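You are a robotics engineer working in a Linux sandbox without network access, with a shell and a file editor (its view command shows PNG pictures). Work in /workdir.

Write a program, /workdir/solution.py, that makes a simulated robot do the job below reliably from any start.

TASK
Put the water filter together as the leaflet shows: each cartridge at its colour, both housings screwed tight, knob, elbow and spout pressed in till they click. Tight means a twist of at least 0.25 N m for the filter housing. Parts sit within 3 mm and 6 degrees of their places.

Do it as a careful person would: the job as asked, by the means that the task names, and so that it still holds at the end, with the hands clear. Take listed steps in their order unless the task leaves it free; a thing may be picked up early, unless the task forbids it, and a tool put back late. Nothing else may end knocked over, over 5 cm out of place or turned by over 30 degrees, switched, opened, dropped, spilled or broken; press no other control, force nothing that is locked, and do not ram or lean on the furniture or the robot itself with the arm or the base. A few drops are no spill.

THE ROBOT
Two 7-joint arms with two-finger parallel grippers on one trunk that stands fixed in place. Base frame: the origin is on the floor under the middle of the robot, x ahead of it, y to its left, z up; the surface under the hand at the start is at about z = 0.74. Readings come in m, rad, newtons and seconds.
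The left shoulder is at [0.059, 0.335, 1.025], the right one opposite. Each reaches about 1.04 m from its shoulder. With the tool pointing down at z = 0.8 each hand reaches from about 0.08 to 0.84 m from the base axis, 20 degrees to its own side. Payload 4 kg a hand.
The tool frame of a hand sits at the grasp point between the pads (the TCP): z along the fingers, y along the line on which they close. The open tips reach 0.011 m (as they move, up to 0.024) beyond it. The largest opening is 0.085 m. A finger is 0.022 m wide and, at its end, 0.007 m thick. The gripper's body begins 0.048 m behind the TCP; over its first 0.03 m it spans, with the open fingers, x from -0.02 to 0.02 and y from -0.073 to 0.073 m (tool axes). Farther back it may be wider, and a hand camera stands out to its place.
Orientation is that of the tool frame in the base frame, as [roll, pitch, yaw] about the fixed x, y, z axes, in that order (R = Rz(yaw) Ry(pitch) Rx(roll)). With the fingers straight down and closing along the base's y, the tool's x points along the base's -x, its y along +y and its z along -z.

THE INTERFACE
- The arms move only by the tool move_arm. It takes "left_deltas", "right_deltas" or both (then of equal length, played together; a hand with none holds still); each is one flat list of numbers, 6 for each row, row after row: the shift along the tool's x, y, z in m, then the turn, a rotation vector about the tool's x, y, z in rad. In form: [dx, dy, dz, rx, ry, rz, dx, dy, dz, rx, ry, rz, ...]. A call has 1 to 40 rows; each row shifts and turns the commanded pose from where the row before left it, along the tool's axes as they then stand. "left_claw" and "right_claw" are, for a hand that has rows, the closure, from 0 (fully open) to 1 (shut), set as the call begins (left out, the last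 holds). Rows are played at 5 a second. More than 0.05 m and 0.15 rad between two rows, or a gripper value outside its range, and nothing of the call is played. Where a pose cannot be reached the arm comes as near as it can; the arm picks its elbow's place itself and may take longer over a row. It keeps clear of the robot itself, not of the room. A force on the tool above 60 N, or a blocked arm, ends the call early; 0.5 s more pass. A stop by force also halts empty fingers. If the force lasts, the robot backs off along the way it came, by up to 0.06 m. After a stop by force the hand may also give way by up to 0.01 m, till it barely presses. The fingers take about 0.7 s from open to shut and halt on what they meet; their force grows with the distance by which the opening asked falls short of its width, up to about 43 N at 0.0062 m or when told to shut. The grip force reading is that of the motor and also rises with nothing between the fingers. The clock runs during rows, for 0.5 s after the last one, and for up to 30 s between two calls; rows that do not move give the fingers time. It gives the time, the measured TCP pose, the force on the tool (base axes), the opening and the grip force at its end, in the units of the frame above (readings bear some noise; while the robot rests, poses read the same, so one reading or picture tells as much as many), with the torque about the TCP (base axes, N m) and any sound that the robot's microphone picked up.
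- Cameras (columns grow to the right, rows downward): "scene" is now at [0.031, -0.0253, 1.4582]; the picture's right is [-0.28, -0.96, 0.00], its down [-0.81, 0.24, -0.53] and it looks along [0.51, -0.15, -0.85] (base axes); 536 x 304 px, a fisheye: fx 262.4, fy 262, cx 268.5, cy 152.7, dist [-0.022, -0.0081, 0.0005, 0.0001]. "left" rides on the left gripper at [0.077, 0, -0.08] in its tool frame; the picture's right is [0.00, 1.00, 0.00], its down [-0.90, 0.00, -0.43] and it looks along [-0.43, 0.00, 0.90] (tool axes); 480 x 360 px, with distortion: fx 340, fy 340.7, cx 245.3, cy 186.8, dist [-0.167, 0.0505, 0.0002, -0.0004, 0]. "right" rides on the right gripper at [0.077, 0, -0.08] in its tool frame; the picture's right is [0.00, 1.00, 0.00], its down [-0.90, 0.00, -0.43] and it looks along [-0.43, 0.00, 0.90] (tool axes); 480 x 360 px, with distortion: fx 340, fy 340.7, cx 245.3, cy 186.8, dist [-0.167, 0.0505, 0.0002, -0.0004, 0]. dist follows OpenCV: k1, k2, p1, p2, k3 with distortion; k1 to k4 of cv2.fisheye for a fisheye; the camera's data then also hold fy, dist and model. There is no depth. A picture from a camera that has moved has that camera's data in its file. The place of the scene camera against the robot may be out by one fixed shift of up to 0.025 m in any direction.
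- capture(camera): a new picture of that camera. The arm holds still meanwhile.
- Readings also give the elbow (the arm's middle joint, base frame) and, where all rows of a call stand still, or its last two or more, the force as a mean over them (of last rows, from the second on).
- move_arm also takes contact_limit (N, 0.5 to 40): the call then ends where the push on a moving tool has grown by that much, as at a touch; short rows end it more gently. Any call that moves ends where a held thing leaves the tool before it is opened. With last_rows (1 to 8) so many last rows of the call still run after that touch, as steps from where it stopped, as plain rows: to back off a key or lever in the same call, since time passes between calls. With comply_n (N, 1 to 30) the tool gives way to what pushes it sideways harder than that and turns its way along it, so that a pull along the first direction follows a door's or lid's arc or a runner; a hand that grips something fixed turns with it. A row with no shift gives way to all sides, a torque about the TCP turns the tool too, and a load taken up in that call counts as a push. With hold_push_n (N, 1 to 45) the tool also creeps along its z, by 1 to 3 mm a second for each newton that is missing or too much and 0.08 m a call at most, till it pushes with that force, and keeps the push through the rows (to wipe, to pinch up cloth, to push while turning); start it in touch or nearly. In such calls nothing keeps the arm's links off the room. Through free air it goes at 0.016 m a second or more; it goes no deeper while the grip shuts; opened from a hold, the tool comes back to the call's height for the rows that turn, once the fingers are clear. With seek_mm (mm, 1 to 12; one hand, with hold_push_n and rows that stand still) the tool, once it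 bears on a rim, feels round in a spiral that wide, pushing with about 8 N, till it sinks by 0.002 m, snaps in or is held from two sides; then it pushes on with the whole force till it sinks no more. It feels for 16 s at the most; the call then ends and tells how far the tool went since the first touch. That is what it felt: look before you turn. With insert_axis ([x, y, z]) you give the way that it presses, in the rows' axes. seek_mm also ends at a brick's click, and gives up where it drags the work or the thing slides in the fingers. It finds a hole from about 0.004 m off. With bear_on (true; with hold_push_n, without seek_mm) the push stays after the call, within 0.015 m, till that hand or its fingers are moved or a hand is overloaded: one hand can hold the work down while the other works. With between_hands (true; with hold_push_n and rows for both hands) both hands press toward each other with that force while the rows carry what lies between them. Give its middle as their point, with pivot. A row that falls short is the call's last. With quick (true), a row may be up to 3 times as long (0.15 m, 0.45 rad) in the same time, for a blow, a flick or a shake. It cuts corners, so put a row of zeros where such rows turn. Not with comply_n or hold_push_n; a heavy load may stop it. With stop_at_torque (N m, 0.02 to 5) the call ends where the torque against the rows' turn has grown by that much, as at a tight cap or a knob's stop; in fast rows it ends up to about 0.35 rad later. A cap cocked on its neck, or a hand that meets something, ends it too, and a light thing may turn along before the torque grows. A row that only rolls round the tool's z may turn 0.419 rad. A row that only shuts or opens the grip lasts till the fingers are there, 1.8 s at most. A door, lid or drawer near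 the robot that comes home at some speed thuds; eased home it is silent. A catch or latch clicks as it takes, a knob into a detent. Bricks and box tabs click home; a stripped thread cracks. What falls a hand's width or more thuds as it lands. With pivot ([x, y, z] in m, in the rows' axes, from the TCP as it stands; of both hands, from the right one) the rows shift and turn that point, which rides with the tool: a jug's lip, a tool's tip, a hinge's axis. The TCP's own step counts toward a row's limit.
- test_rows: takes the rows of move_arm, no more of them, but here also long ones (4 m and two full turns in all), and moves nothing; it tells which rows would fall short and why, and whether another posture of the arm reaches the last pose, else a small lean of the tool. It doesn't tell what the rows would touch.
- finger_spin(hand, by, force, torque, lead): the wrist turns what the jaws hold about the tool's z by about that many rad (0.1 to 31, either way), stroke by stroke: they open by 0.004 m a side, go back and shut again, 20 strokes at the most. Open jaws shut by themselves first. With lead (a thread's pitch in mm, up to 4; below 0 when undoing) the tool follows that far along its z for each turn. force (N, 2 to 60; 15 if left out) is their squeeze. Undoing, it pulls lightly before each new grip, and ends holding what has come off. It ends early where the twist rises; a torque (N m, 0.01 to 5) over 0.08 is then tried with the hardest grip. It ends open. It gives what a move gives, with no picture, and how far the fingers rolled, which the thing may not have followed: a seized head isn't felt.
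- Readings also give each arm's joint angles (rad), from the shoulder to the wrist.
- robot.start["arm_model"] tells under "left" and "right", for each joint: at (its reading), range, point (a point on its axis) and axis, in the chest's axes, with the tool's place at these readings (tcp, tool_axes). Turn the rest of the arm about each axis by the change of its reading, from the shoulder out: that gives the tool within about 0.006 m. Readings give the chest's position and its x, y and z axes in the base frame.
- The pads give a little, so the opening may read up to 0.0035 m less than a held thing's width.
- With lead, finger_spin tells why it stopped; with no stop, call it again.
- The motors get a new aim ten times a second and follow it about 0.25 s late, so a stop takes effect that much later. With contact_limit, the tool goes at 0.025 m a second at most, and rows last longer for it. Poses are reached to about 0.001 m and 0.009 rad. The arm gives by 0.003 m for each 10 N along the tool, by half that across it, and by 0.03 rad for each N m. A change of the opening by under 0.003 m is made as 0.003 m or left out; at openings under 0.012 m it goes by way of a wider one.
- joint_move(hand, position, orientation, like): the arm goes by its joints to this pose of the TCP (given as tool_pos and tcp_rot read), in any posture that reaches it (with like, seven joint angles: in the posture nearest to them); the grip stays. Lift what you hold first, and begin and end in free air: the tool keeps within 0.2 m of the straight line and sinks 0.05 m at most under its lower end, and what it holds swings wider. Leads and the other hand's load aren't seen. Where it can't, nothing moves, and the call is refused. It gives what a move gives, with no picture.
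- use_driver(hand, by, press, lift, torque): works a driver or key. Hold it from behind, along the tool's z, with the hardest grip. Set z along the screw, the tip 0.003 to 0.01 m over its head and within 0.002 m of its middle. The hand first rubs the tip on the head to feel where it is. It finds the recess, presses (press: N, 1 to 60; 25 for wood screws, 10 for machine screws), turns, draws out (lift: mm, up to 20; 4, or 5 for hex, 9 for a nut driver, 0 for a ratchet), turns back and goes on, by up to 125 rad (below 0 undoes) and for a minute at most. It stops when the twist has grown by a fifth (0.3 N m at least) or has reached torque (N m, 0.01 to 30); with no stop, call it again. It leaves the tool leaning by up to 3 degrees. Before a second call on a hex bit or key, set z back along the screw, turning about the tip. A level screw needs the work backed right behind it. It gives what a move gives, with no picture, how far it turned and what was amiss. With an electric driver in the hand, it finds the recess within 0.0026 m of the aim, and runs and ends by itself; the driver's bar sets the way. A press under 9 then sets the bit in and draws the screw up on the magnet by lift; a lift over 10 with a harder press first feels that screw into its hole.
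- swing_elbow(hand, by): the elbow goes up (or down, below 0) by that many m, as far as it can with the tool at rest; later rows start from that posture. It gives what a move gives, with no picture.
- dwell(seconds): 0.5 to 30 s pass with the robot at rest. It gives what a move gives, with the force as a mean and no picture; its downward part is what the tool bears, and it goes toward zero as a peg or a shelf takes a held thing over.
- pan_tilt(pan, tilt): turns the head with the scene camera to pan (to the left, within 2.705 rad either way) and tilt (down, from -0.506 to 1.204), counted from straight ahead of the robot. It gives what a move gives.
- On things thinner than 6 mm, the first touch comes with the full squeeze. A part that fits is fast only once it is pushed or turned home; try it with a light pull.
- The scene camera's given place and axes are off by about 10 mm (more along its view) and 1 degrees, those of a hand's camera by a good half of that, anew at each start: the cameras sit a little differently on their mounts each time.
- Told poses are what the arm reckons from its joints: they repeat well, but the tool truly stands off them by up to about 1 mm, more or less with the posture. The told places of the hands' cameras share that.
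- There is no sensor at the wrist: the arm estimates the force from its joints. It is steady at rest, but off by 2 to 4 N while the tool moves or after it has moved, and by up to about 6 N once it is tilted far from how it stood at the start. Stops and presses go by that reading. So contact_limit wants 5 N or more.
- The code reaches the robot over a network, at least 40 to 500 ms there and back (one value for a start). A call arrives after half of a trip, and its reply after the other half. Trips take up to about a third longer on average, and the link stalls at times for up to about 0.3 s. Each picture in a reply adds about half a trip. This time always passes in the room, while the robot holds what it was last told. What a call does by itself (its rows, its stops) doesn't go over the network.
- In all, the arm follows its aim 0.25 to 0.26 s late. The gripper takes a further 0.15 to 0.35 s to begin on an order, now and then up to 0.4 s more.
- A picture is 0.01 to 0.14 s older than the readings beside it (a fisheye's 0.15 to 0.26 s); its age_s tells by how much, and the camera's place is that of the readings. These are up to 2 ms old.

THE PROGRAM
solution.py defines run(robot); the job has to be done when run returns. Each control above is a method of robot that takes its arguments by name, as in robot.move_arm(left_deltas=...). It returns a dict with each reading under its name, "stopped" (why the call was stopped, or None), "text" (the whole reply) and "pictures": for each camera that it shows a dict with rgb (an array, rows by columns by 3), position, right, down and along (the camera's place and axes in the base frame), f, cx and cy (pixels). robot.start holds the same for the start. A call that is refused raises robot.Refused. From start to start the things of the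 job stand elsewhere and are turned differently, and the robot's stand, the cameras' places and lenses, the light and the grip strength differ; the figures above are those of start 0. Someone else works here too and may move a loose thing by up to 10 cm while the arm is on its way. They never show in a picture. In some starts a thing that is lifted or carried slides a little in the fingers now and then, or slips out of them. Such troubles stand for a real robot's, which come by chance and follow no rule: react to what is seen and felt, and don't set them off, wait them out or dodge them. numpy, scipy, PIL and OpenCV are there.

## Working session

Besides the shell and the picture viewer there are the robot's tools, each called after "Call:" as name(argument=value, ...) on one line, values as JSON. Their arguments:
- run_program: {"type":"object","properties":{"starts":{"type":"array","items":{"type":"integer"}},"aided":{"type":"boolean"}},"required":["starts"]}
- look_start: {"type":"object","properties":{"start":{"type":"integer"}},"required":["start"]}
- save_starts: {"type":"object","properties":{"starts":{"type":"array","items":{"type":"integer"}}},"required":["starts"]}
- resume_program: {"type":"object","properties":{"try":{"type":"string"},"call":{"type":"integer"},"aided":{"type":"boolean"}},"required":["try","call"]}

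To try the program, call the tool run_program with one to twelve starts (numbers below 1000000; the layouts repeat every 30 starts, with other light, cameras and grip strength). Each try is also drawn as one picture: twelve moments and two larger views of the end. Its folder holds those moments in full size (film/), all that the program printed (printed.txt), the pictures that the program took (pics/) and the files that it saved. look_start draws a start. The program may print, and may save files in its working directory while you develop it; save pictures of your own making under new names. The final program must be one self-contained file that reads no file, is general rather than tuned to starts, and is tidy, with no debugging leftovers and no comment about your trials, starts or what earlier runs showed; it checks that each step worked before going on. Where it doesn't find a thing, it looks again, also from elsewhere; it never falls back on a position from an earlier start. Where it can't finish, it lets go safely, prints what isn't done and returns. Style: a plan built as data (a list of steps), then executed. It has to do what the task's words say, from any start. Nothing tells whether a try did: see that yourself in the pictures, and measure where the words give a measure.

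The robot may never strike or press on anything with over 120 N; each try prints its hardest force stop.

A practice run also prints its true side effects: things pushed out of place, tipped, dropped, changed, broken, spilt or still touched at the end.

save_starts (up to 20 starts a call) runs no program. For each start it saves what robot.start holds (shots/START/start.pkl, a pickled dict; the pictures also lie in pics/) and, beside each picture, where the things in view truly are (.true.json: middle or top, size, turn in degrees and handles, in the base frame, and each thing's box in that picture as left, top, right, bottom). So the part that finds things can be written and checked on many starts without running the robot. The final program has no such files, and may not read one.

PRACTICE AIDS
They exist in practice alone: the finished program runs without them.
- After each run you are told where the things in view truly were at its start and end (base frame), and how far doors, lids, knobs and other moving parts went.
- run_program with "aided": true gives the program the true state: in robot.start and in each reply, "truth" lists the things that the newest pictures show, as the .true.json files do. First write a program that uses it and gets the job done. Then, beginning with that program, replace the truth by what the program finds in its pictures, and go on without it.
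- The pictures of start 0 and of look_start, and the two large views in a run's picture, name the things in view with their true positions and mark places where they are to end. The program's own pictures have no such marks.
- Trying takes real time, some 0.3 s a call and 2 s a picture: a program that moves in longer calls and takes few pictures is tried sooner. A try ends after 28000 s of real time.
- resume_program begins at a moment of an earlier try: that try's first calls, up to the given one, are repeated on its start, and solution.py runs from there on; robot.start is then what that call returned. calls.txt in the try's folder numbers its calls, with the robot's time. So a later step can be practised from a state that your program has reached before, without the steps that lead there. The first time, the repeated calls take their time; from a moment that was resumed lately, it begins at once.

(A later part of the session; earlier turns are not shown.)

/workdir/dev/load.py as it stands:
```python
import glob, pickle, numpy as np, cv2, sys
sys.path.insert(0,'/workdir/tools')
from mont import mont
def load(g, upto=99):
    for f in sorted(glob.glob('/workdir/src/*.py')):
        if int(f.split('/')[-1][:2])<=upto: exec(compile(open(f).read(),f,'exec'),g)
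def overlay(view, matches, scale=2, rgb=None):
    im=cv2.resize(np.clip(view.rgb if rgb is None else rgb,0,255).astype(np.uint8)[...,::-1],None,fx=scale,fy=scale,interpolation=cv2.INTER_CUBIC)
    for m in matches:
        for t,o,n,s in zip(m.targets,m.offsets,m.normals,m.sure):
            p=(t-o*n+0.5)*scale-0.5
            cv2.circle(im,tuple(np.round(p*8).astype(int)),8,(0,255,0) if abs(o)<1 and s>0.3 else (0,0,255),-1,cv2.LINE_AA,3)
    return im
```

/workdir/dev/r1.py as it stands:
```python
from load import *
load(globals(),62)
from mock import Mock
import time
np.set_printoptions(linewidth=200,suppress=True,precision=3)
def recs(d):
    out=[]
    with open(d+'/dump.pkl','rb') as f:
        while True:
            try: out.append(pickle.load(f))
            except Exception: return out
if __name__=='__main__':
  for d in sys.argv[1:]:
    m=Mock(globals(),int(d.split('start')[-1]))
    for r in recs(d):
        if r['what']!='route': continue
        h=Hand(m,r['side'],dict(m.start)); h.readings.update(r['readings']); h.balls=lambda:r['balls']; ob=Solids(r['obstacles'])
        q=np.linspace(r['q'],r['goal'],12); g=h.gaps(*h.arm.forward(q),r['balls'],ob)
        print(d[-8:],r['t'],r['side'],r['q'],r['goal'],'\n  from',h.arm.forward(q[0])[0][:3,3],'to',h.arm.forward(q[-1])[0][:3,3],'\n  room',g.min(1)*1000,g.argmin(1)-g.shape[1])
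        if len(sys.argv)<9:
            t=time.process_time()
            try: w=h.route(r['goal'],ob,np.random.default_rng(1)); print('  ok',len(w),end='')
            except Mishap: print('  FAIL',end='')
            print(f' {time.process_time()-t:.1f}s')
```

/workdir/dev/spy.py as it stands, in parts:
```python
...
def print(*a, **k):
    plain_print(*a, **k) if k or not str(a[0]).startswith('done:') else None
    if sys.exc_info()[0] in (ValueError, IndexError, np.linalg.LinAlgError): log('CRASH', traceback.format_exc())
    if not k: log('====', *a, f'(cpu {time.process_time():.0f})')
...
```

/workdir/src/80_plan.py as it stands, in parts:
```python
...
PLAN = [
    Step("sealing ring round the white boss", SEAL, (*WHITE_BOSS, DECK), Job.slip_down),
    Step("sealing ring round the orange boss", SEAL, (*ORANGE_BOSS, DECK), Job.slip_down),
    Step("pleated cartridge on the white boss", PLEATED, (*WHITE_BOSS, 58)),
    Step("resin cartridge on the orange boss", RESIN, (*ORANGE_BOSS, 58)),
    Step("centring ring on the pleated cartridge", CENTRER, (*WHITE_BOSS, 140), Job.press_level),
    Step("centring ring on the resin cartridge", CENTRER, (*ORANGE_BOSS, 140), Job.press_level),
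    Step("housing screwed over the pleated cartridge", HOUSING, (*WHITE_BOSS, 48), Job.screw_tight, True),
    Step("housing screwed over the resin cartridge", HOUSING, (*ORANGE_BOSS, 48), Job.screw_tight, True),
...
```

```bash
cd /workdir; cat src/50_view*; cat dev/f.sh dev/rl.py dev/spy.py
```

```text
# ---------------------------------------------------------------- pictures

FINEST = 0.0004
# A weighting of red, green and blue that is higher on each colour than on what lies around it.
EDGE_CUES = {BLUE: (-1.0, 0.0, 1.0), ORANGE: (1.0, 0.0, -1.0), RED: (1.0, -1.0, 0.0), WOOD: (1.0, 0.0, -1.0),
             DARK: (-0.33, -0.34, -0.33), BLACK: (-0.33, -0.34, -0.33), WHITE: (0.33, 0.34, 0.33),
             MAT: (-1.0, 0.2, 0.3)}
NO_CONTRAST = {BLUE: (), ORANGE: (WOOD, RED), RED: (ORANGE,), WOOD: (ORANGE, RED), DARK: (BLACK, PLEATS, STEEL),
               BLACK: (DARK, PLEATS, STEEL), WHITE: (TABLE, STEEL), MAT: (DARK, BLACK, BLUE, PLEATS, STEEL)}


def sample(image, pixels):
    """The image's values at pixels (n, m, 2), interpolated."""
    return cv2.remap(image, pixels.astype(np.float32), None, cv2.INTER_LINEAR, borderMode=cv2.BORDER_REPLICATE)


class Camera:
    """A lens, and the error of its mount as far as it has been measured."""

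    def __init__(self, picture):
        self.focal = np.array([picture["f"], picture["fy"]])
        self.centre = np.array([picture["cx"], picture["cy"]])
        self.dist, self.fisheye = np.array(picture["dist"], float), picture["model"] == "fisheye"
        self.shape = picture["rgb"].shape[:2]
        self.correction = np.eye(4)

    def project(self, p):
        """Pixels of points in the camera's frame; those out of its field land far outside."""
        z = np.maximum(p[..., 2], 1e-4)
        x, y = p[..., 0] / z, p[..., 1] / z
        r2 = x * x + y * y
        if self.fisheye:
            r = np.sqrt(r2) + 1e-9
            t = np.arctan(r)
            gain = t * np.polyval(np.r_[self.dist[::-1], 1.0], t * t) / r
            x, y = x * gain, y * gain
        else:
            k1, k2, p1, p2, k3 = self.dist
            r2 = np.minimum(r2, 1.6)
            gain = 1 + r2 * (k1 + r2 * (k2 + r2 * k3))
            x, y = (x * gain + 2 * p1 * x * y + p2 * (r2 + 2 * x * x),
                    y * gain + 2 * p2 * x * y + p1 * (r2 + 2 * y * y))
        pixels = np.stack([x, y], axis=-1) * self.focal + self.centre
        return np.where(p[..., 2:] > 0.01, np.clip(pixels, -2000, 2000), -2000.0)

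    def rays(self, pixels):
        K = np.array([[self.focal[0], 0, self.centre[0]], [0, self.focal[1], self.centre[1]], [0, 0, 1]])
        undistort = cv2.fisheye.undistortPoints if self.fisheye else cv2.undistortPoints
        flat = undistort(np.asarray(pixels, float).reshape(-1, 1, 2), K, self.dist)[:, 0]
        return unit(np.c_[flat, np.ones(len(flat))])

    def inside(self, pixels, border=0):
        return np.all((pixels >= border) & (pixels <= np.array(self.shape[::-1]) - 1 - border), axis=-1)


class View:
    """One picture, with the place that it was taken from and the hands that may hide part of it."""

    def __init__(self, camera, picture, tool=None, hands=()):
        self.camera, self.tool, self.hands = camera, tool, list(hands)
        axes = np.column_stack([picture["right"], picture["down"], picture["along"]])
        self.told = pose(Rotation.from_matrix(axes).as_matrix(), picture["position"])
        self.rgb = cv2.GaussianBlur(picture["rgb"].astype(np.float32), (0, 0), 0.6)

    @cached_property
    def maps(self):
        """For each colour, how many pixels deep in it each pixel lies; under BORDER, minus the way to a border."""
        grey = self.rgb.mean(axis=2)
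        plain = np.ptp(self.rgb, axis=2) < 0.3 * grey + 5
        rgb = self.rgb / self.rgb[plain & (grey >= np.percentile(grey[plain], 70))].mean(axis=0)
        light = rgb.mean(axis=2)
        r, g, b = np.moveaxis(rgb / (3 * light[..., None] + 0.1), 2, 0)
        plain = (r - b < 0.09) & (b - r < 0.07)
        span = int(np.clip(0.03 * self.camera.focal[0] / (self.eye[2] - TABLE_HEIGHT), 15, 60)) | 1
        around = cv2.medianBlur(np.clip(160 * light[::4, ::4], 1, 255).astype(np.uint8), span) / 160
        contrast = light / cv2.resize(around, light.shape[::-1])
        grain = cv2.blur(np.abs(light - cv2.blur(light, (5, 5))), (7, 7)) / (light + 0.1)
        grainy = grain > 1.2 * np.median(grain) + 0.008
        smooth = np.clip(200 * np.sqrt(cv2.GaussianBlur(rgb, (0, 0), 0.8)), 0, 255).astype(np.uint8)
        masks = {BLUE: (b - r > 0.09) & (b - g > 0.05), ORANGE: (r - b > 0.22) & (g - b > 0.07),
                 RED: (r - g > 0.13) & (g - b < 0.085), CLOTH: (g - r > 0.13) & (b - g < 0.05),
                 WOOD: (r - b > 0.055) & (r - b < 0.24), TABLE: np.abs(r - b) < 0.055,
                 DARK: plain & (contrast < 0.83) & (light < 0.6), WHITE: plain & (contrast > 1.12) & (light > 0.7),
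                 BLACK: plain & (light < 0.93 * cv2.morphologyEx(light, cv2.MORPH_CLOSE, np.ones((7, 7)))),
                 PLEATS: plain & (grainy | (contrast < 0.88)), STEEL: plain & (grainy | (np.abs(contrast - 1) > 0.12)),
                 BORDER: cv2.Canny(smooth, 10, 22, L2gradient=True) > 0}
        maps = np.zeros((BORDER + 1,) + light.shape, np.int8)
        for colour, mask in masks.items():
            within, without = (cv2.distanceTransform(m.astype(np.uint8), cv2.DIST_L2, 3) for m in (mask, ~mask))
            maps[colour] = np.clip(np.rint(within - without), -127, 127)
        return maps

    def shows(self, point):
        """Whether a point lies in the picture and is not hidden by a hand."""
        pixel = self.project(point)
        return bool(self.camera.inside(pixel, 8)) and not self.fingers[int(pixel[1]), int(pixel[0])]

    @cached_property
    def fingers(self):
        return self.cover(self.hands)

    def cover(self, solids):
        """The pixels that these solids take up."""
        mask, things = np.zeros(self.camera.shape, np.uint8), Solids(solids)
        a = np.arange(12) * np.pi / 6
        drum = np.array([(np.cos(t), np.sin(t), z) for t in a for z in (-1, 0, 1)])
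        crate = np.array(list(product((-1, -0.5, 0, 0.5, 1), repeat=3)))
        for T, half, box, colour in zip(things.T, things.half, things.box, things.colour):
            pixels = self.project(apply(T, (crate if box else drum) * (half + 0.001)))
            pixels = pixels[self.camera.inside(pixels, -300)]
            if len(pixels) > 2 and colour != GLASS:
                cv2.fillConvexPoly(mask, cv2.convexHull(np.rint(pixels).astype(np.int32)), 1)
        return mask > 0

    @property
    def pose(self):
        return self.told @ self.camera.correction

    @property
    def eye(self):
        return self.pose[:3, 3]

    def project(self, points):
        return self.camera.project((points - self.eye) @ self.pose[:3, :3])

    def rays(self, pixels):
        return self.camera.rays(pixels) @ self.pose[:3, :3].T

    def edges(self, shape, T, others):
        """The visible colour borders of a shape at T: points (own frame), pixels, outward normals, solids."""
        eye = self.eye
        pixel = np.linalg.norm(T[:3, 3] - eye) / self.camera.focal[0]
        own, tangents, solid = shape.outline(place(inverse(T), eye), max(4 * pixel, 0.0015))
        keep = self.camera.inside(self.project(apply(T, own)), 4)
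        own, tangents, solid = own[keep], tangents[keep] @ T[:3, :3].T, solid[keep]
        if not len(own):
            return own, own[:, :2], own[:, :2], solid
        points, colour = apply(T, own), shape.colour[solid]
        middle = points.mean(axis=0)
        around = Solids(others + self.hands).along(eye, 1.5 * middle - 0.5 * eye, np.ptp(points, axis=0).max())
        world = Solids(shape.at(T) + around)
        rays, depth = unit(points - eye), np.linalg.norm(points - eye, axis=1)
        side = np.cross(tangents, rays)
        keep = (world.cast(eye, rays, 0.0003)[0] > depth) & (np.linalg.norm(side, axis=1) > 0.25)
        side = unit(side)
        plus, minus = (world.cast(eye, unit(rays + s * side / self.camera.focal[0]))[1] for s in (1.3, -1.3))
        keep &= ((plus == colour) != (minus == colour)) | (colour == GLASS)
        beyond = np.where(plus == colour, minus, plus)
        keep &= np.array([b not in NO_CONTRAST.get(c, ()) for c, b in zip(colour, beyond)])
        pixels = self.project(points)
        outward = self.project(points + 1e-4 * side * np.where(plus == colour, -1, 1)[:, None]) - pixels
        normals = unit(self.project(points + 1e-4 * tangents) - pixels) @ np.array([[0, 1], [-1, 0]])
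        normals *= np.sign(np.sum(normals * outward, axis=1))[:, None]
        return own[keep], pixels[keep], normals[keep], solid[keep]

    def nearest_steps(self, pixels, normals, colours, reach):
        """For each edge point, how far along its normal the picture steps in colour, and how strongly."""
        offsets = np.arange(-reach - 1.5, reach + 1.51, 0.5)
        line = pixels[:, None] + offsets[:, None] * normals[:, None]
        along = normals[:, None, ::-1] * [1, -1]
        profile = sum(sample(self.rgb, line + s * along) for s in (-1, 0, 1)) / 3
        fall = profile[:, :-4] - profile[:, 4:]
        cues = np.array([EDGE_CUES.get(c, (0, 0, 0)) for c in colours], float)
        signed = np.einsum("nmc,nc->nm", fall, cues)
        strength = np.where(cues.any(axis=1)[:, None], signed, np.linalg.norm(fall, axis=2) / 1.7)
        before, here, after, offsets = strength[:, :-2], strength[:, 1:-1], strength[:, 2:], offsets[3:-3]
        peaks = np.where((here >= before) & (here > after), np.maximum(here, 0), 0)
        best = np.argmax(np.sqrt(peaks) * np.exp(-0.5 * (offsets / reach) ** 2), axis=1)
        a, b, c, peak = (v[np.arange(len(best)), best] for v in (before, here, after, peaks))
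        return offsets[best] + np.clip(0.25 * (a - c) / np.minimum(a - 2 * b + c, -1e-6), -0.25, 0.25), peak


class Match:
    """A shape's edges in one view, each paired with the colour step that lies nearest in the picture.

    Distances count in pixels or, close to the camera, in units of the shapes' finest detail.
    """

    def __init__(self, view, shape, T, others, reach):
        self.view = view
        self.points, pixels, self.normals, self.solid = view.edges(shape, T, others)
        self.colours = shape.colour[self.solid]
        depth = np.linalg.norm(apply(T, self.points) - view.eye, axis=1, keepdims=True)
        stride = np.maximum(FINEST * view.camera.focal[0] / depth, 1.0)
        self.offsets = strength = np.zeros(0)
        if len(pixels):
            self.offsets, strength = view.nearest_steps(pixels, self.normals * stride, self.colours, reach)
        self.targets = pixels + self.offsets[:, None] * self.normals * stride
        self.normals /= stride
        self.sure = np.clip((strength - 3.0) / 9.0, 0.0, 1.0)
        self.trust = np.where(np.isin(self.colours, (GLASS, PLEATS, STEEL)), 0.4, 1.0)
        self.weights = self.sure * self.trust * min(1.0, 6.0 / np.sqrt(len(pixels) + 1))

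    def residuals(self, T, camera_pose=None):
        camera_pose = self.view.pose if camera_pose is None else camera_pose
        pixels = self.view.camera.project(apply(inverse(camera_pose) @ T, self.points))
        return np.sum((pixels - self.targets) * self.normals, axis=1)


def least_squares(residuals, weights, x, spread, tolerance, rounds=4):
    """Robust fit of the numbers x, which are expected within spread of zero; tolerance in pixels."""
    x, spread = np.array(x, float), np.asarray(spread, float)
    r = residuals(x)
    J = np.column_stack([(residuals(x + 1e-5 * e) - r) / 1e-5 for e in np.eye(len(x))])
    start = x.copy()
    for _ in range(rounds):
        now = r + J @ (x - start)
        w = weights / (1 + (now / tolerance) ** 2) ** 2 / 0.5 ** 2
        x -= np.linalg.solve(J.T @ (J * w[:, None]) + np.diag(spread ** -2.0), J.T @ (w * now) + x / spread ** 2)
    return x


#!/bin/sh
# f.sh run:start t0 t1 pattern [width]
d=$(ls -d /workdir/runs/*${1%%:*}_start${1##*:})
awk -v a=$2 -v b=$3 '$1>=a && $1<=b' $d/log.txt | grep -v " pic " | grep -E "${4:-.}" | grep -v "${NOT:-follow filter base}" | sed -e 's/ true.*//' -e 's/ (cpu.*//' -e 's/[a-z_\/]*\/\([a-z_]*\/[a-z_]*\)/\1/' -e 's/move_ //' -e 's/stop_at_torque=0.50/ST/' -e 's/contact_limit=/c/' -e 's/\.00 / /' -e 's/STOP stopped in row \([0-9]*\).*/STOP \1/' -e "${M:-s/ | M [^|]*|/ |/}" -e 's/  */ /g' -e 's/follow //' -e 's/measure_grip.track/mg/' -e 's/\/track//' -e 's/\/play//' | cut -c1-${5:-140}
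"""Reloads the views and follow calls of a run."""
from load import *
load(globals(),62)
import json, os
KINDS={k.name:k for k in (BASE,BOARD,SEAL,PLEATED,RESIN,CENTRER,HOUSING,KNOB,ELBOW,SPOUT,TRAY,LEAFLET)}
MID = {'swan neck spout': mm(21.5, 0, 63), 'valve knob': mm(0, 0, 10), 'inlet elbow': mm(-8, 0, 22), 'filter base': mm(0, 0, 44)}
class Run:
    def __init__(s,name):
        s.dir=glob.glob(f'/workdir/runs/*{name.split(":")[0]}_start{name.split(":")[1]}')[0]; s.recs=[]
        with open(s.dir+'/dump.pkl','rb') as f:
            while True:
                try: s.recs.append(pickle.load(f))
                except Exception: break
        s.views={r['number']:r for r in s.recs if r['what']=='view'}; s.follows=[r for r in s.recs if r['what']=='follow']
        s.files=[f for f in sorted(glob.glob(s.dir+'/pics/*.png')) if not os.path.basename(f).startswith('000')]
        s.scene=next((r for r in s.recs if r['what']=='scene'),None); s.cams={}
    def view(s,n,told=None,cor=None):
        r=s.views[n]; f=s.file(r); j=json.load(open(f[:-4]+'.json')); j['rgb']=cv2.imread(f)[...,::-1]
        cam=s.cams.setdefault(r['side'],Camera(j)); cam.correction=cor if cor is not None else s.scene['cor'][r['side']] if s.scene else np.eye(4)
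        v=View(cam,j,r['tool'],r['hands']); v.number=n; v.side=r['side']; v.raw=j['rgb']; v.truth=r['truth']
        if told is not None: v.told=told
        return v
    def file(s,r):
        if not hasattr(s,'pos'): s.pos=[(int(os.path.basename(f).split('_')[0]),np.array(json.load(open(f[:-4]+'.json'))['position']),f) for f in s.files]
        return min((abs(n-r['n']+1),f) for n,p,f in s.pos if r['side'] in f and np.abs(p-r['told'][:3,3]).max()<2e-4)[1]
    def of(s,f): return [s.view(*v) for v in f['views']]
    def fix(s,items): return items
    def kind(s,f):
        k=KINDS[f['kind']]
        if k is BASE: k=copy(k); k.shape=Solids(f['shape'])
        return k
def err(kind,P,views):
    ts=[t for v in views[-2:] for t in v.truth or [] if t['name']==kind.name]
    if not ts: return None
    c=place(P,MID.get(kind.name,kind.middle)); t=min(ts[::-1],key=lambda t:round(np.linalg.norm(t['centre']-c),2))
    return np.r_[(c-t['centre'])*1000,np.degrees(angle_between(P[:3,2],UP))-t['tilt']]
def crop(v,kind,T,others,size=400,marks=True,reach=3,pad=.012):
    px=v.project(apply(T,kind.balls[:,:3])); px=np.clip(px,0,np.array(v.camera.shape[::-1])); c=(px.min(0)+px.max(0))/2
    h=np.ptp(px,axis=0).max()/2+(pad+kind.balls[:,3].max())*340/np.linalg.norm(place(T,kind.middle)-v.eye); k=size/2/h
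    M=np.array([[k,0,size/2-k*c[0]],[0,k,size/2-k*c[1]]]); im=cv2.warpAffine(np.ascontiguousarray(v.raw[...,::-1]),M,(size,size),flags=cv2.INTER_CUBIC)
    if marks:
        m=Match(v,kind.shape,T,others,reach)
        for t,o,n,s in zip(m.targets,m.offsets,m.normals,m.sure):
            p=(t-o*n/(n@n)-c)*k+size/2; cv2.circle(im,tuple(np.round(p*8).astype(int)),10,(0,255,0) if abs(o)<1.2 and s>0.3 else (0,0,255),-1,cv2.LINE_AA,3)
    cv2.putText(im,str(v.number),(4,16),0,.5,(0,255,255),1)
    return im
def grid(ims,cols,name='/workdir/v/a.png'):
    ims=ims+[0*ims[0]]*(-len(ims)%cols); cv2.imwrite(name,np.vstack([np.hstack(ims[i:i+cols]) for i in range(0,len(ims),cols)]))
if __name__=='__main__':
    # rl.py run:start word view [word view ...]   (word 'raw' shows whole picture)
    R=Run(sys.argv[1]); ims=[]; a=sys.argv[2:]; marks=not os.environ.get('NOMARK')
    for w,n in zip(a[::2],a[1::2]):
        if w=='raw': im=np.zeros((400,400,3),np.uint8); im[:300]=cv2.resize(R.view(int(n)).raw[...,::-1],(400,300)); cv2.putText(im,n,(4,320),0,.5,(0,255,255),1); ims.append(im); continue
        f=max([f for f in R.follows if w in f['kind'] and f['views'][-1][0]==int(n)],key=lambda f:f['share'])
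        ims+=[crop(v,R.kind(f),f['out'],f['others'],marks=marks) for v in R.of(f)[-2:]]
    grid(ims,4 if len(ims)>3 else len(ims))


# ---------------------------------------------------------------- development aids
import os, sys, time, pickle, traceback
START = int(os.getcwd().split('start')[-1])
LOG, DUMP = open('log.txt', 'w'), open('dump.pkl', 'wb')
SPY = dict(t=0.0, n=0, pics=0, truth=[], job=None)
MID = {'swan neck spout': mm(21.5, 0, 63), 'valve knob': mm(0, 0, 10), 'inlet elbow': mm(-8, 0, 22), 'filter base': mm(0, 0, 44)}
def log(*a): print(f"{SPY['t']:6.1f}", *a, file=LOG, flush=True)
def dump(**k): pickle.dump(dict(k, t=SPY['t'], n=SPY['n']), DUMP); DUMP.flush()
def r_(v, k=1, d=1): return ' '.join(f'{x:.{d}f}' for x in np.ravel(v) * k)
def where():
    f, names = sys._getframe(2), []
    while f:
        if f.f_code.co_name not in ('call', 'rows', 'f', 'g', '<lambda>', 'persist', 'run', 'plain_run', '<module>', 'advance', 'bring', '<listcomp>', '<genexpr>') and 'Mishap' in f.f_globals: names.append(f.f_code.co_name)
        f = f.f_back
    return '/'.join(names[::-1][-4:])
def versus(kind, P):
    ts = [t for tr in SPY['truth'][-2:] for t in tr or [] if t['name'] == kind.name]
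    if not ts or P is None: return 'no truth'
    c = place(P, MID.get(kind.name, kind.middle)); t = min(ts[::-1], key=lambda t: round(np.linalg.norm(t['centre'] - c), 2))
    yaw = '' if kind.round else f" yaw {np.degrees(wrapped(np.arctan2(P[1, 0], P[0, 0]) - np.radians(t['yaw']))):.1f}"
    return f"ERR {r_(c - t['centre'], 1000)} tilt {np.degrees(angle_between(P[:3, 2], UP)):.1f}/{t['tilt']}{yaw} true {r_(t['centre'], 1000, 0)}"
class Spy:
    def __init__(s, r): s.r = r; s.start = r.start; s.Refused = r.Refused
    def __getattr__(s, n):
        def f(**k):
            SPY['n'] += 1
            try: r = getattr(s.r, n)(**k)
            except s.r.Refused as e: log('#', SPY['n'], where(), n, 'REFUSED', str(e)[:150]); raise
            if n == 'capture':
                SPY['pics'] += 1; SPY['truth'].append(r.get('truth')); log('#', SPY['n'], where(), 'pic', SPY['pics'], k['camera']); return r
            SPY['t'] = r['t']; h = k.get('hand') or ('left' if 'left_deltas' in k else 'right')
            job = SPY['job']; p = np.array(r[h + '_tool_pos'])
            if job and job.scene.base.T is not None: p = place(inverse(job.scene.base.T), p)
            opts = ' '.join(f'{a}={b:.2f}' for a, b in k.items() if isinstance(b, (int, float)))
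            rows = len(k[h + '_deltas']) // 6 if h + '_deltas' in k else ''
            log('#', SPY['n'], where(), h[0].upper(), n[:5], rows, opts, '| p', r_(p, 1000), '| F', r_(r[h + '_wrist_force']), '| M', r_(r[h + '_ft_torque'], 1, 2), '| w', r_(r[h + '_gripper_width'], 1000), f"g{r[h + '_gripper_force']:.0f}",
                f"STOP {r['stopped'][:70]}" if r['stopped'] else '', f"HEARD {r['heard']}" if r.get('heard') else '')
            return r
        return f
def wrap(cls, name, after):
    inner = getattr(cls, name)
    def g(*a, **k):
        out = inner(*a, **k); after(out, *a, **k); return out
    setattr(cls, name, g)
def tag(view, self, hand):
    view.number = SPY['pics']; dump(what='view', number=view.number, side=hand.side, told=view.told, tool=view.tool, hands=view.hands, truth=SPY['truth'][-1])
wrap(Lookout, 'view', tag)
def seen(views): return [(v.number, v.told, v.camera.correction) for v in views]
plain_follow = follow
def follow(kind, T, views, others, spread, chance, axes=None):
    c = time.process_time(); fit = plain_follow(kind, T, views, others, spread, chance, axes)
    log('  follow', kind.name, where(), [v.number for v in views], f'share {fit.share:.2f} n {fit.found:.0f} moved', r_(place(fit.T, kind.middle) - place(T, kind.middle), 1000), f'{np.degrees(np.linalg.norm(difference(T, fit.T)[3:])):.1f}deg', versus(kind, fit.T), f'cpu {time.process_time() - c:.1f}')
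    dump(what='follow', kind=kind.name, shape=kind.shape.items, T=T, views=seen(views), others=others, spread=spread, axes=axes, out=fit.T, share=fit.share, where=where())
    return fit
def found(ok, self, part, views, least, near=None):
    SPY['truth'].append([t for v in views for t in SPY['truth'][:] [SPY['index'][v.number]] or []]); SPY['truth'].append(SPY['truth'][-1])
    log('  find', part.kind.name, len(views), f'rating {part.rating:.2f}', versus(part.kind, part.T))
SPY['index'] = {}
wrap(Lookout, 'view', lambda view, *a: SPY['index'].update({view.number: len(SPY['truth']) - 1}))
wrap(Scene, 'find', found)
wrap(Job, '__init__', lambda out, self, robot: SPY.update(job=self))
wrap(Job, 'survey', lambda out, self: dump(what='scene', B=self.scene.base.T, D=self.scene.board.T, L=self.scene.leaflet.T, Y=self.scene.tray.T, parts=[(p.kind.name, p.T) for p in self.scene.parts], cor={h.side: h.camera.correction for h in self.hands}))
plain_route = Hand.route
def route(hand, goal, obstacles, chance):
    c = time.process_time()
    try: return plain_route(hand, goal, obstacles, chance)
    finally:
        if time.process_time() - c > 2: log('  slow route', where(), f'{time.process_time() - c:.0f} s'); dump(what='route', side=hand.side, q=hand.q, goal=goal, balls=hand.balls(), obstacles=[o.items for o in obstacles], readings={k: v for k, v in hand.readings.items() if k.startswith(('left', 'right'))})
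Hand.route = route
plain_print = print
def print(*a, **k):
    plain_print(*a, **k) if k or not str(a[0]).startswith('done:') else None
    if sys.exc_info()[0] in (ValueError, IndexError, np.linalg.LinAlgError): log('CRASH', traceback.format_exc())
    if not k: log('====', *a, f'(cpu {time.process_time():.0f})')
plain_run = run
def run(robot):
    try: plain_run(Spy(robot))
    except Exception: log(traceback.format_exc()); raise
    plain_print('end', SPY['t'], 'calls', SPY['n'], 'pics', SPY['pics'], 'cpu', round(time.process_time()))
```

```bash
cd /workdir; export OMP_NUM_THREADS=1 OPENBLAS_NUM_THREADS=1; for s in 180 183 184 186 188 193 194 199 205 207; do echo "== $s"; grep "====" runs/019_start$s/log.txt | sed -e 's/====//' -e 's/(cpu.*//' | cut -c1-130 | awk '{t=$1; $1=""; if ($0==p) c++; else {if (p!="") print pt, p, (c>1?"x" c:""); p=$0; pt=t; c=1}} END {print pt,p,(c>1?"x" c:"")}' | sed -e 's/sealing ring round the/seal/' -e 's/centring ring on the/CR/' -e 's/cartridge//g' -e 's/housing screwed over the/H/' -e 's/clicked .*:/:/' ; done
```

```text
== 180
167.6  done: seal white boss 
206.9  done: seal orange boss 
247.8  done: pleated  on the white boss 
292.1  done: resin  on the orange boss 
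357.0  CR pleated : the centring ring is not home 
420.7  CR pleated : the centring ring did not go in 
489.7  CR pleated : the centring ring is not at its seat 
581.3  CR pleated : the centring ring did not go in x2
619.0  CR pleated : there is no free spot for the centring ring 
655.6  CR pleated : the centring ring did not go in x2
694.2  CR pleated : there is no free spot for the centring ring 
731.1  CR pleated : the centring ring did not go in 
732.4  hands clear: there is no free spot for the centring ring x3
732.4  not done: CR pleated  
732.4  not done: CR resin  
732.4  not done: H pleated  
732.4  not done: H resin  
732.4  not done: knob clicked onto the valve 
732.4  not done: elbow clicked into the blue port 
732.4  not done: spout clicked into the chrome port 
== 183
176.4  seal white boss: the sealing ring is not home 
212.8  seal white boss: the left hand met something on its way to the sealing ring 
413.1  seal white boss: the sealing ring is not home 
526.2  done: seal white boss 
573.1  seal orange boss: the right arm was stopped: stopped in row 3 (right hand): the arm was blocked (hand on 
599.5  seal orange boss: the right hand closed to 0 mm, not to 6 mm 
794.8  done: seal orange boss 
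843.9  done: pleated  on the white boss 
907.8  done: resin  on the orange boss 
964.1  done: CR pleated  
1081.7  CR resin : the centring ring is not home 
1161.2  CR resin : the centring ring did not go in 
1188.5  CR resin : the centring ring is not where it was 
1310.6  CR resin : there is no way to grip the centring ring 
1449.7  CR resin : the centring ring was not found x2
1659.2  CR resin : there is no way to grip the centring ring x4
2028.7  not done: CR resin  
2028.7  not done: H pleated  
2028.7  not done: H resin  
2028.7  not done: knob clicked onto the valve 
2028.7  not done: elbow clicked into the blue port 
2028.7  not done: spout clicked into the chrome port 
== 184
160.0  done: seal white boss 
199.7  done: seal orange boss 
239.2  done: pleated  on the white boss 
262.3  resin  on the orange boss: the resin  slipped out of the fingers 
323.6  done: resin  on the orange boss 
439.9  CR pleated : the centring ring is not home x5
716.9  done: CR pleated  
760.4  done: CR resin  
788.3  H pleated : the filter housing slipped out of the fingers 
1223.6  done: H pleated  
1467.2  done: H resin  
1496.8  knob : the valve knob slipped out of the fingers 
1535.5  knob : the valve knob is not where it was 
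1601.6  done: knob clicked onto the valve 
1707.4  done: elbow clicked into the blue port 
1784.7  done: spout clicked into the chrome port 
== 186
181.9  done: seal white boss 
209.0  seal orange boss: the sealing ring has shifted in the fingers 
291.6  done: seal orange boss 
331.4  done: pleated  on the white boss 
373.5  done: resin  on the orange boss 
438.8  done: CR pleated  
501.1  done: CR resin  
721.0  done: H pleated  
969.9  done: H resin  
1034.2  done: knob clicked onto the valve 
1072.2  elbow : the left hand closed to 32 mm, not to 42 mm x2
1415.0  elbow : the right hand closed to 0 mm, not to 15 mm x2
1459.6  elbow : the inlet elbow cannot be made out in the fingers 
1541.0  elbow : the left hand closed to 0 mm, not to 15 mm x3
1670.6  elbow : the right hand met something on its way to the inlet elbow x2
1729.4  not done: elbow clicked into the blue port 
1729.4  not done: spout clicked into the chrome port 
== 188
188.3  seal white boss: the sealing ring has shifted in the fingers x2
310.6  done: seal white boss 
361.1  done: seal orange boss 
413.8  done: pleated  on the white boss 
469.2  done: resin  on the orange boss 
599.6  CR pleated : the centring ring is not home 
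645.3  done: CR pleated  
750.8  CR resin : the centring ring is not home 
819.1  CR resin : the centring ring is not at its seat 
853.2  CR resin : there is no way to grip the centring ring 
910.4  CR resin : the right hand met something on its way to the centring ring 
1121.7  CR resin : the centring ring is not at its seat 
1271.7  CR resin : the centring ring is not where it was x5
1437.3  not done: CR resin  
1437.3  not done: H pleated  
1437.3  not done: H resin  
1437.3  not done: knob clicked onto the valve 
1437.3  not done: elbow clicked into the blue port 
1437.3  not done: spout clicked into the chrome port 
== 193
201.4  done: seal white boss 
236.5  seal orange boss: the sealing ring is not home 
314.9  done: seal orange boss 
353.9  done: pleated  on the white boss 
398.6  done: resin  on the orange boss 
497.1  CR pleated : the centring ring is not home x10
1158.0  not done: CR pleated  
1158.0  not done: CR resin  
1158.0  not done: H pleated  
1158.0  not done: H resin  
1158.0  not done: knob clicked onto the valve 
1158.0  not done: elbow clicked into the blue port 
1158.0  not done: spout clicked into the chrome port 
== 194
238.8  done: seal white boss 
280.2  done: seal orange boss 
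324.0  done: pleated  on the white boss 
372.1  done: resin  on the orange boss 
438.6  done: CR pleated  
486.3  CR resin : the centring ring has shifted in the fingers 
546.6  CR resin : the centring ring is not home 
638.9  done: CR resin  
912.0  done: H pleated  
1194.9  done: H resin  
1264.2  done: knob clicked onto the valve 
1378.4  done: elbow clicked into the blue port 
1461.9  spout : the swan neck spout is not home x10
1512.5  not done: spout clicked into the chrome port 
== 199
186.6  done: seal white boss 
228.9  done: seal orange boss 
277.6  done: pleated  on the white boss 
327.1  done: resin  on the orange boss 
411.5  CR pleated : the centring ring is not home x2
552.4  CR pleated : the centring ring did not go in 
578.2  done: CR pleated  
646.5  done: CR resin  
877.9  done: H pleated  
1168.2  done: H resin  
1284.6  done: knob clicked onto the valve 
1317.5  elbow : the left hand met something on its way to the inlet elbow x8
1749.2  done: elbow clicked into the blue port 
1827.7  done: spout clicked into the chrome port 
== 205
171.2  done: seal white boss 
212.9  done: seal orange boss 
251.9  done: pleated  on the white boss 
312.1  done: resin  on the orange boss 
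340.6  CR pleated : the centring ring slipped out of the fingers 
443.1  CR pleated : the centring ring is not home x9
1044.5  not done: CR pleated  
1044.5  not done: CR resin  
1044.5  not done: H pleated  
1044.5  not done: H resin  
1044.5  not done: knob clicked onto the valve 
1044.5  not done: elbow clicked into the blue port 
1044.5  not done: spout clicked into the chrome port 
== 207
153.9  seal white boss: the sealing ring has shifted in the fingers x2
220.7  seal white boss: the sealing ring is not where it was 
240.9  seal white boss: the sealing ring has shifted in the fingers x2
304.7  done: seal white boss 
350.9  done: seal orange boss 
391.7  done: pleated  on the white boss 
443.2  done: resin  on the orange boss 
528.7  done: CR pleated  
591.5  done: CR resin  
816.9  done: H pleated  
1640.9  H resin : the filter housing is not home 
2041.0  done: H resin  
2106.4  done: knob clicked onto the valve 
2140.7  elbow : the inlet elbow slipped out of the fingers 
2322.0  done: elbow clicked into the blue port 
2385.2  done: spout clicked into the chrome port 
```

```bash
cd /workdir; export OMP_NUM_THREADS=1 OPENBLAS_NUM_THREADS=1; dev/f.sh 019:193 398 500 . 170; cat dev/c3.py
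```

```text
 398.6 # 181 slide R 3 | p 55.8 26.3 205.7 | F 0.5 0.6 -0.7 | w 43.5 g0 
 398.6 resin cartridge inspect [64, 65] share 0.91 n 136 moved 0.3 -0.4 0.2 2.2deg ERR 0.3 -1.0 -0.3 tilt 0.5/0
 398.6 resin cartridge inspect [64, 65] share 0.91 n 139 moved 0.0 -0.3 -0.2 0.6deg ERR 0.2 -0.9 -0.2 tilt 0.5/0
 398.6 ==== done: resin cartridge on the orange boss
 405.7 # 184 travel/swing L joint | p 547.9 223.6 390.8 | F -0.7 -0.5 -0.6 | w 12.7 g0 
 406.9 # 185 take/jaws R 1 right_claw=0.23 | p 55.6 26.2 206.7 | F 0.6 0.4 -0.4 | w 65.7 g0 
 409.3 # 186 travel/swing R joint | p -312.7 -146.2 118.2 | F 2.6 1.7 -1.8 | w 65.7 g0 
 409.3 centring ring locate [66] share 1 n 40 moved 0.1 0.1 -1.0 0.0deg ERR 0.8 -1.5 -1.5 tilt 0.1/0
 413.4 # 188 feel R 14 c8 | p -324.7 -164.8 55.9 | F 1.2 3.1 -0.6 | w 65.7 g0 
 413.4 centring ring locate [66, 67] share 0.97 n 90 moved -0.2 0.1 0.5 0.2deg ERR 0.6 -1.4 -1.0 tilt 0.1/0
 416.1 # 190 feel R 8 c8 | p -332.5 -173.7 21.8 | F 1.5 -0.2 0.0 | w 65.7 g0 
 418.0 # 191 close_in/shut R 1 right_claw=1 | p -332.2 -174.2 23.8 | F 0.7 0.5 1.5 | w 41.6 g47 
 419.2 # 192 slide R 3 | p -332.6 -173.2 110.5 | F 0.6 0.5 -2.8 | w 41.6 g47 
 421.7 # 193 travel/swing R joint | p -42.1 17.6 214.3 | F 1.5 1.2 -0.3 | w 41.6 g48 
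 428.8 # 194 travel/swing L joint | p 50.0 61.2 185.7 | F -1.1 -1.4 1.4 | w 12.7 g0 
 428.8 centring ring mg [68, 69] share 0.79 n 93 moved -1.8 0.1 1.1 2.0deg ERR -0.5 -0.6 0.5 tilt 1.8/0
 432.9 # 197 feel R 8 c8 | p -41.7 15.2 177.7 | F 1.1 0.4 -0.8 | w 41.6 g46 
 432.9 centring ring mg [70, 71] share 0.85 n 101 moved 0.9 -0.7 -1.5 1.1deg ERR 0.5 -1.6 -0.4 tilt 1.1/1
 435.7 # 200 feel R 1 c8 | p -41.3 16.3 178.8 | F -0.2 1.9 -1.1 | w 41.6 g46 
 437.3 # 201 feel R 4 c8 | p -41.3 15.8 172.5 | F 1.9 1.2 -0.1 | w 41.6 g46 STOP 4
 438.5 # 202 let_go/jaws R 1 right_claw=0.39 | p -41.3 16.0 172.4 | F 2.3 1.0 -0.1 | w 51.9 g0 
 439.7 # 203 slide R 3 | p -27.8 39.0 243.0 | F 1.9 2.1 -1.4 | w 51.9 g0 
 439.7 centring ring inspect [72, 73] share 0.80 n 108 moved -0.1 -0.2 -0.4 3.4deg ERR -0.1 -0.8 -0.8 tilt 3.7/1
 439.7 centring ring inspect [72, 73] share 0.80 n 110 moved 0.4 -0.1 7.0 12.9deg ERR -0.1 -0.8 -0.8 tilt 3.5/1
 448.6 # 206 travel/swing L joint | p 548.1 221.8 391.1 | F -0.4 -2.2 0.1 | w 12.7 g0 
 449.8 # 207 reach_over/jaws R 1 right_claw=0.82 | p -28.9 38.7 241.8 | F 2.4 2.7 -0.5 | w 15.3 g0 
 451.6 # 208 travel/swing R joint | p -45.1 11.4 231.1 | F 0.6 -0.4 -1.7 | w 15.3 g0 
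 456.0 # 210 feel R 14 c12 | p -45.4 11.9 178.4 | F 0.9 0.2 1.3 | w 15.3 g0 STOP 14
 457.0 # 211 slide R 2 | p -44.8 12.1 231.2 | F 2.0 1.5 -2.3 | w 15.3 g0 
 461.9 # 213 travel/swing L joint | p 37.0 -29.9 201.2 | F -2.0 -4.4 4.3 | w 12.7 g0 
 461.9 centring ring inspect [75, 76] share 0.73 n 97 moved -1.2 0.5 1.0 3.7deg ERR -1.0 -0.1 0.6 tilt 1.0/1
 461.9 centring ring inspect [75, 76] share 0.69 n 91 moved 0.1 -0.5 5.7 7.3deg ERR -0.1 -0.9 -1.7 tilt 7.4/1
 467.6 # 215 travel/swing L joint | p 547.9 223.3 390.1 | F -0.7 -1.6 0.5 | w 12.7 g0 
 468.4 # 216 reach_over/jaws R 1 right_claw=0.82 | p -45.2 11.8 230.7 | F 1.0 -0.8 -0.8 | w 15.3 g0 
 469.2 # 217 travel/swing R joint | p -45.0 12.0 231.8 | F 1.1 -0.9 -1.3 | w 15.3 g0 
 473.5 # 219 feel R 14 c12 | p -44.5 10.4 178.3 | F 0.9 -0.6 1.1 | w 15.3 g0 STOP 14
 474.5 # 220 slide R 2 | p -45.2 13.4 230.8 | F 0.6 0.7 -1.1 | w 15.3 g0 
 479.2 # 222 travel/swing L joint | p 36.2 -30.3 201.4 | F -2.8 -2.4 1.9 | w 12.7 g0 
 479.2 centring ring inspect [78, 79] share 0.74 n 98 moved 0.1 0.0 -0.1 0.1deg ERR -1.1 0.3 2.0 tilt 1.0/0
 479.2 centring ring inspect [78, 79] share 0.74 n 100 moved -0.6 0.3 8.0 6.2deg ERR -1.1 0.3 2.0 tilt 1.1/0
 484.9 # 224 travel/swing L joint | p 547.5 222.7 388.8 | F 0.8 -1.7 -0.7 | w 12.7 g0 
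 485.7 # 225 reach_over/jaws R 1 right_claw=0.82 | p -46.1 13.0 231.2 | F 0.8 2.1 0.6 | w 15.3 g0 
 486.5 # 226 travel/swing R joint | p -45.1 12.2 231.0 | F 1.3 1.2 0.6 | w 15.3 g0 
 490.7 # 228 feel R 13 c12 | p -44.5 10.8 177.9 | F 1.2 -0.4 0.6 | w 15.3 g0 STOP 13
 492.4 # 229 slide R 2 | p -46.0 13.1 231.3 | F 0.2 -0.3 0.2 | w 15.3 g0 
 497.1 # 231 travel/swing L joint | p 38.5 -29.2 200.2 | F -2.4 -2.6 0.9 | w 12.7 g0 
 497.1 centring ring inspect [81, 82] share 0.77 n 101 moved 0.3 -0.1 -0.9 1.7deg ERR -0.1 -0.5 0.2 tilt 1.3/0
 497.1 centring ring inspect [81, 82] share 0.74 n 97 moved 0.1 -0.1 5.6 6.4deg ERR 0.3 -0.8 -1.3 tilt 6.4/0
 497.1 ==== centring ring on the pleated cartridge: the centring ring is not home
 497.1 centring ring inspect [83, 84] share 0.73 n 97 moved -0.1 0.2 0.5 3.7deg ERR -0.6 0.1 1.2 tilt 1.3/0
 497.1 centring ring inspect [83, 84] share 0.74 n 101 moved 0.2 -0.1 5.8 7.1deg ERR 0.0 -0.4 -0.7 tilt 5.9/0
from r1 import *
k,name=sys.argv[1],sys.argv[2]; R=recs(glob.glob(f"../runs/*{k.split(':')[0]}_start{k.split(':')[1]}")[0]); out=[]; last=0
for r in R:
    if r['what']=='view':
        s=[(np.round(np.array(t['centre'])*1000).astype(int).tolist(),t['tilt']) for t in r['truth'] or [] if name in t['name']]
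        for x in s:
            if not any(np.abs(np.subtract(x[0],o[0])).max()<3 and abs(x[1]-o[1])<4 for o in out[-3:]): out.append(x); print(f"{last:.0f}-{r['t']:.0f}",r['number'],x)
        if s: last=r['t']
```

```bash
cd /workdir/dev; export OMP_NUM_THREADS=1 OPENBLAS_NUM_THREADS=1; cat > c4.py <<'E'
from r1 import *
k,name=sys.argv[1],sys.argv[2]; t0,t1=(float(sys.argv[3]),float(sys.argv[4])) if len(sys.argv)>3 else (0,1e9)
R=recs(glob.glob(f"../runs/*{k.split(':')[0]}_start{k.split(':')[1]}")[0]); out=[]
for r in R:
    if r['what']=='view' and t0<=r['t']<=t1:
        s=[(np.round(np.array(t['centre'])*1000,1).tolist(),t['tilt']) for t in r['truth'] or [] if name in t['name'] and t['centre'][2]>float(os.environ.get('Z',0))]
        if s!=out and s: print(f"{r['t']:.0f}",r['number'],s); out=s
E
sed -i '1a import os' c4.py
for s in 193 205; do echo == $s; Z=0.86 python3 c4.py 019:$s centring 380 800 | head -24; done
```

```text
== 193
429 68 [([624.0, -107.0, 934.0], 0)]
433 70 [([625.0, -107.0, 897.0], 1)]
440 72 [([625.0, -107.0, 891.0], 1)]
474 78 [([625.0, -107.0, 890.0], 0)]
513 86 [([625.0, -107.0, 890.0], 1)]
548 92 [([625.0, -107.0, 889.0], 0)]
585 98 [([624.0, -107.0, 935.0], 0)]
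590 100 [([622.0, -107.0, 899.0], 0)]
593 102 [([624.0, -107.0, 900.0], 1)]
600 104 [([625.0, -107.0, 889.0], 1)]
616 107 [([625.0, -107.0, 889.0], 0)]
653 113 [([625.0, -107.0, 889.0], 1)]
674 118 [([625.0, -107.0, 889.0], 0)]
733 129 [([625.0, -107.0, 888.0], 0)]
752 132 [([625.0, -107.0, 888.0], 1)]
771 135 [([625.0, -106.0, 888.0], 0)]
== 205
381 56 [([627.0, -157.0, 934.0], 0)]
386 58 [([627.0, -156.0, 897.0], 1)]
393 60 [([627.0, -156.0, 884.0], 1)]
406 63 [([627.0, -156.0, 884.0], 0)]
469 75 [([627.0, -157.0, 937.0], 1)]
483 78 [([627.0, -157.0, 896.0], 2)]
483 79 [([627.0, -157.0, 897.0], 2)]
486 80 [([627.0, -154.0, 896.0], 1)]
486 81 [([628.0, -154.0, 896.0], 1)]
489 82 [([628.0, -155.0, 898.0], 1)]
496 84 [([627.0, -155.0, 885.0], 4)]
514 87 [([627.0, -155.0, 885.0], 0)]
548 93 [([628.0, -155.0, 885.0], 1)]
583 101 [([628.0, -155.0, 885.0], 0)]
601 104 [([628.0, -155.0, 885.0], 1)]
621 109 [([628.0, -155.0, 885.0], 0)]
655 115 [([628.0, -155.0, 885.0], 1)]
687 121 [([628.0, -158.0, 936.0], 1)]
703 124 [([628.0, -159.0, 900.0], 0)]
706 126 [([628.0, -156.0, 896.0], 3)]
714 128 [([628.0, -155.0, 885.0], 3)]
732 131 [([628.0, -155.0, 885.0], 0)]
750 134 [([628.0, -155.0, 885.0], 1)]
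767 137 [([628.0, -155.0, 885.0], 0)]
```

```bash
cd /workdir/dev; export OMP_NUM_THREADS=1 OPENBLAS_NUM_THREADS=1; python3 rl.py 019:193 centring 73 centring 76 centring 79 centring 82
```

```text
(no output)
```

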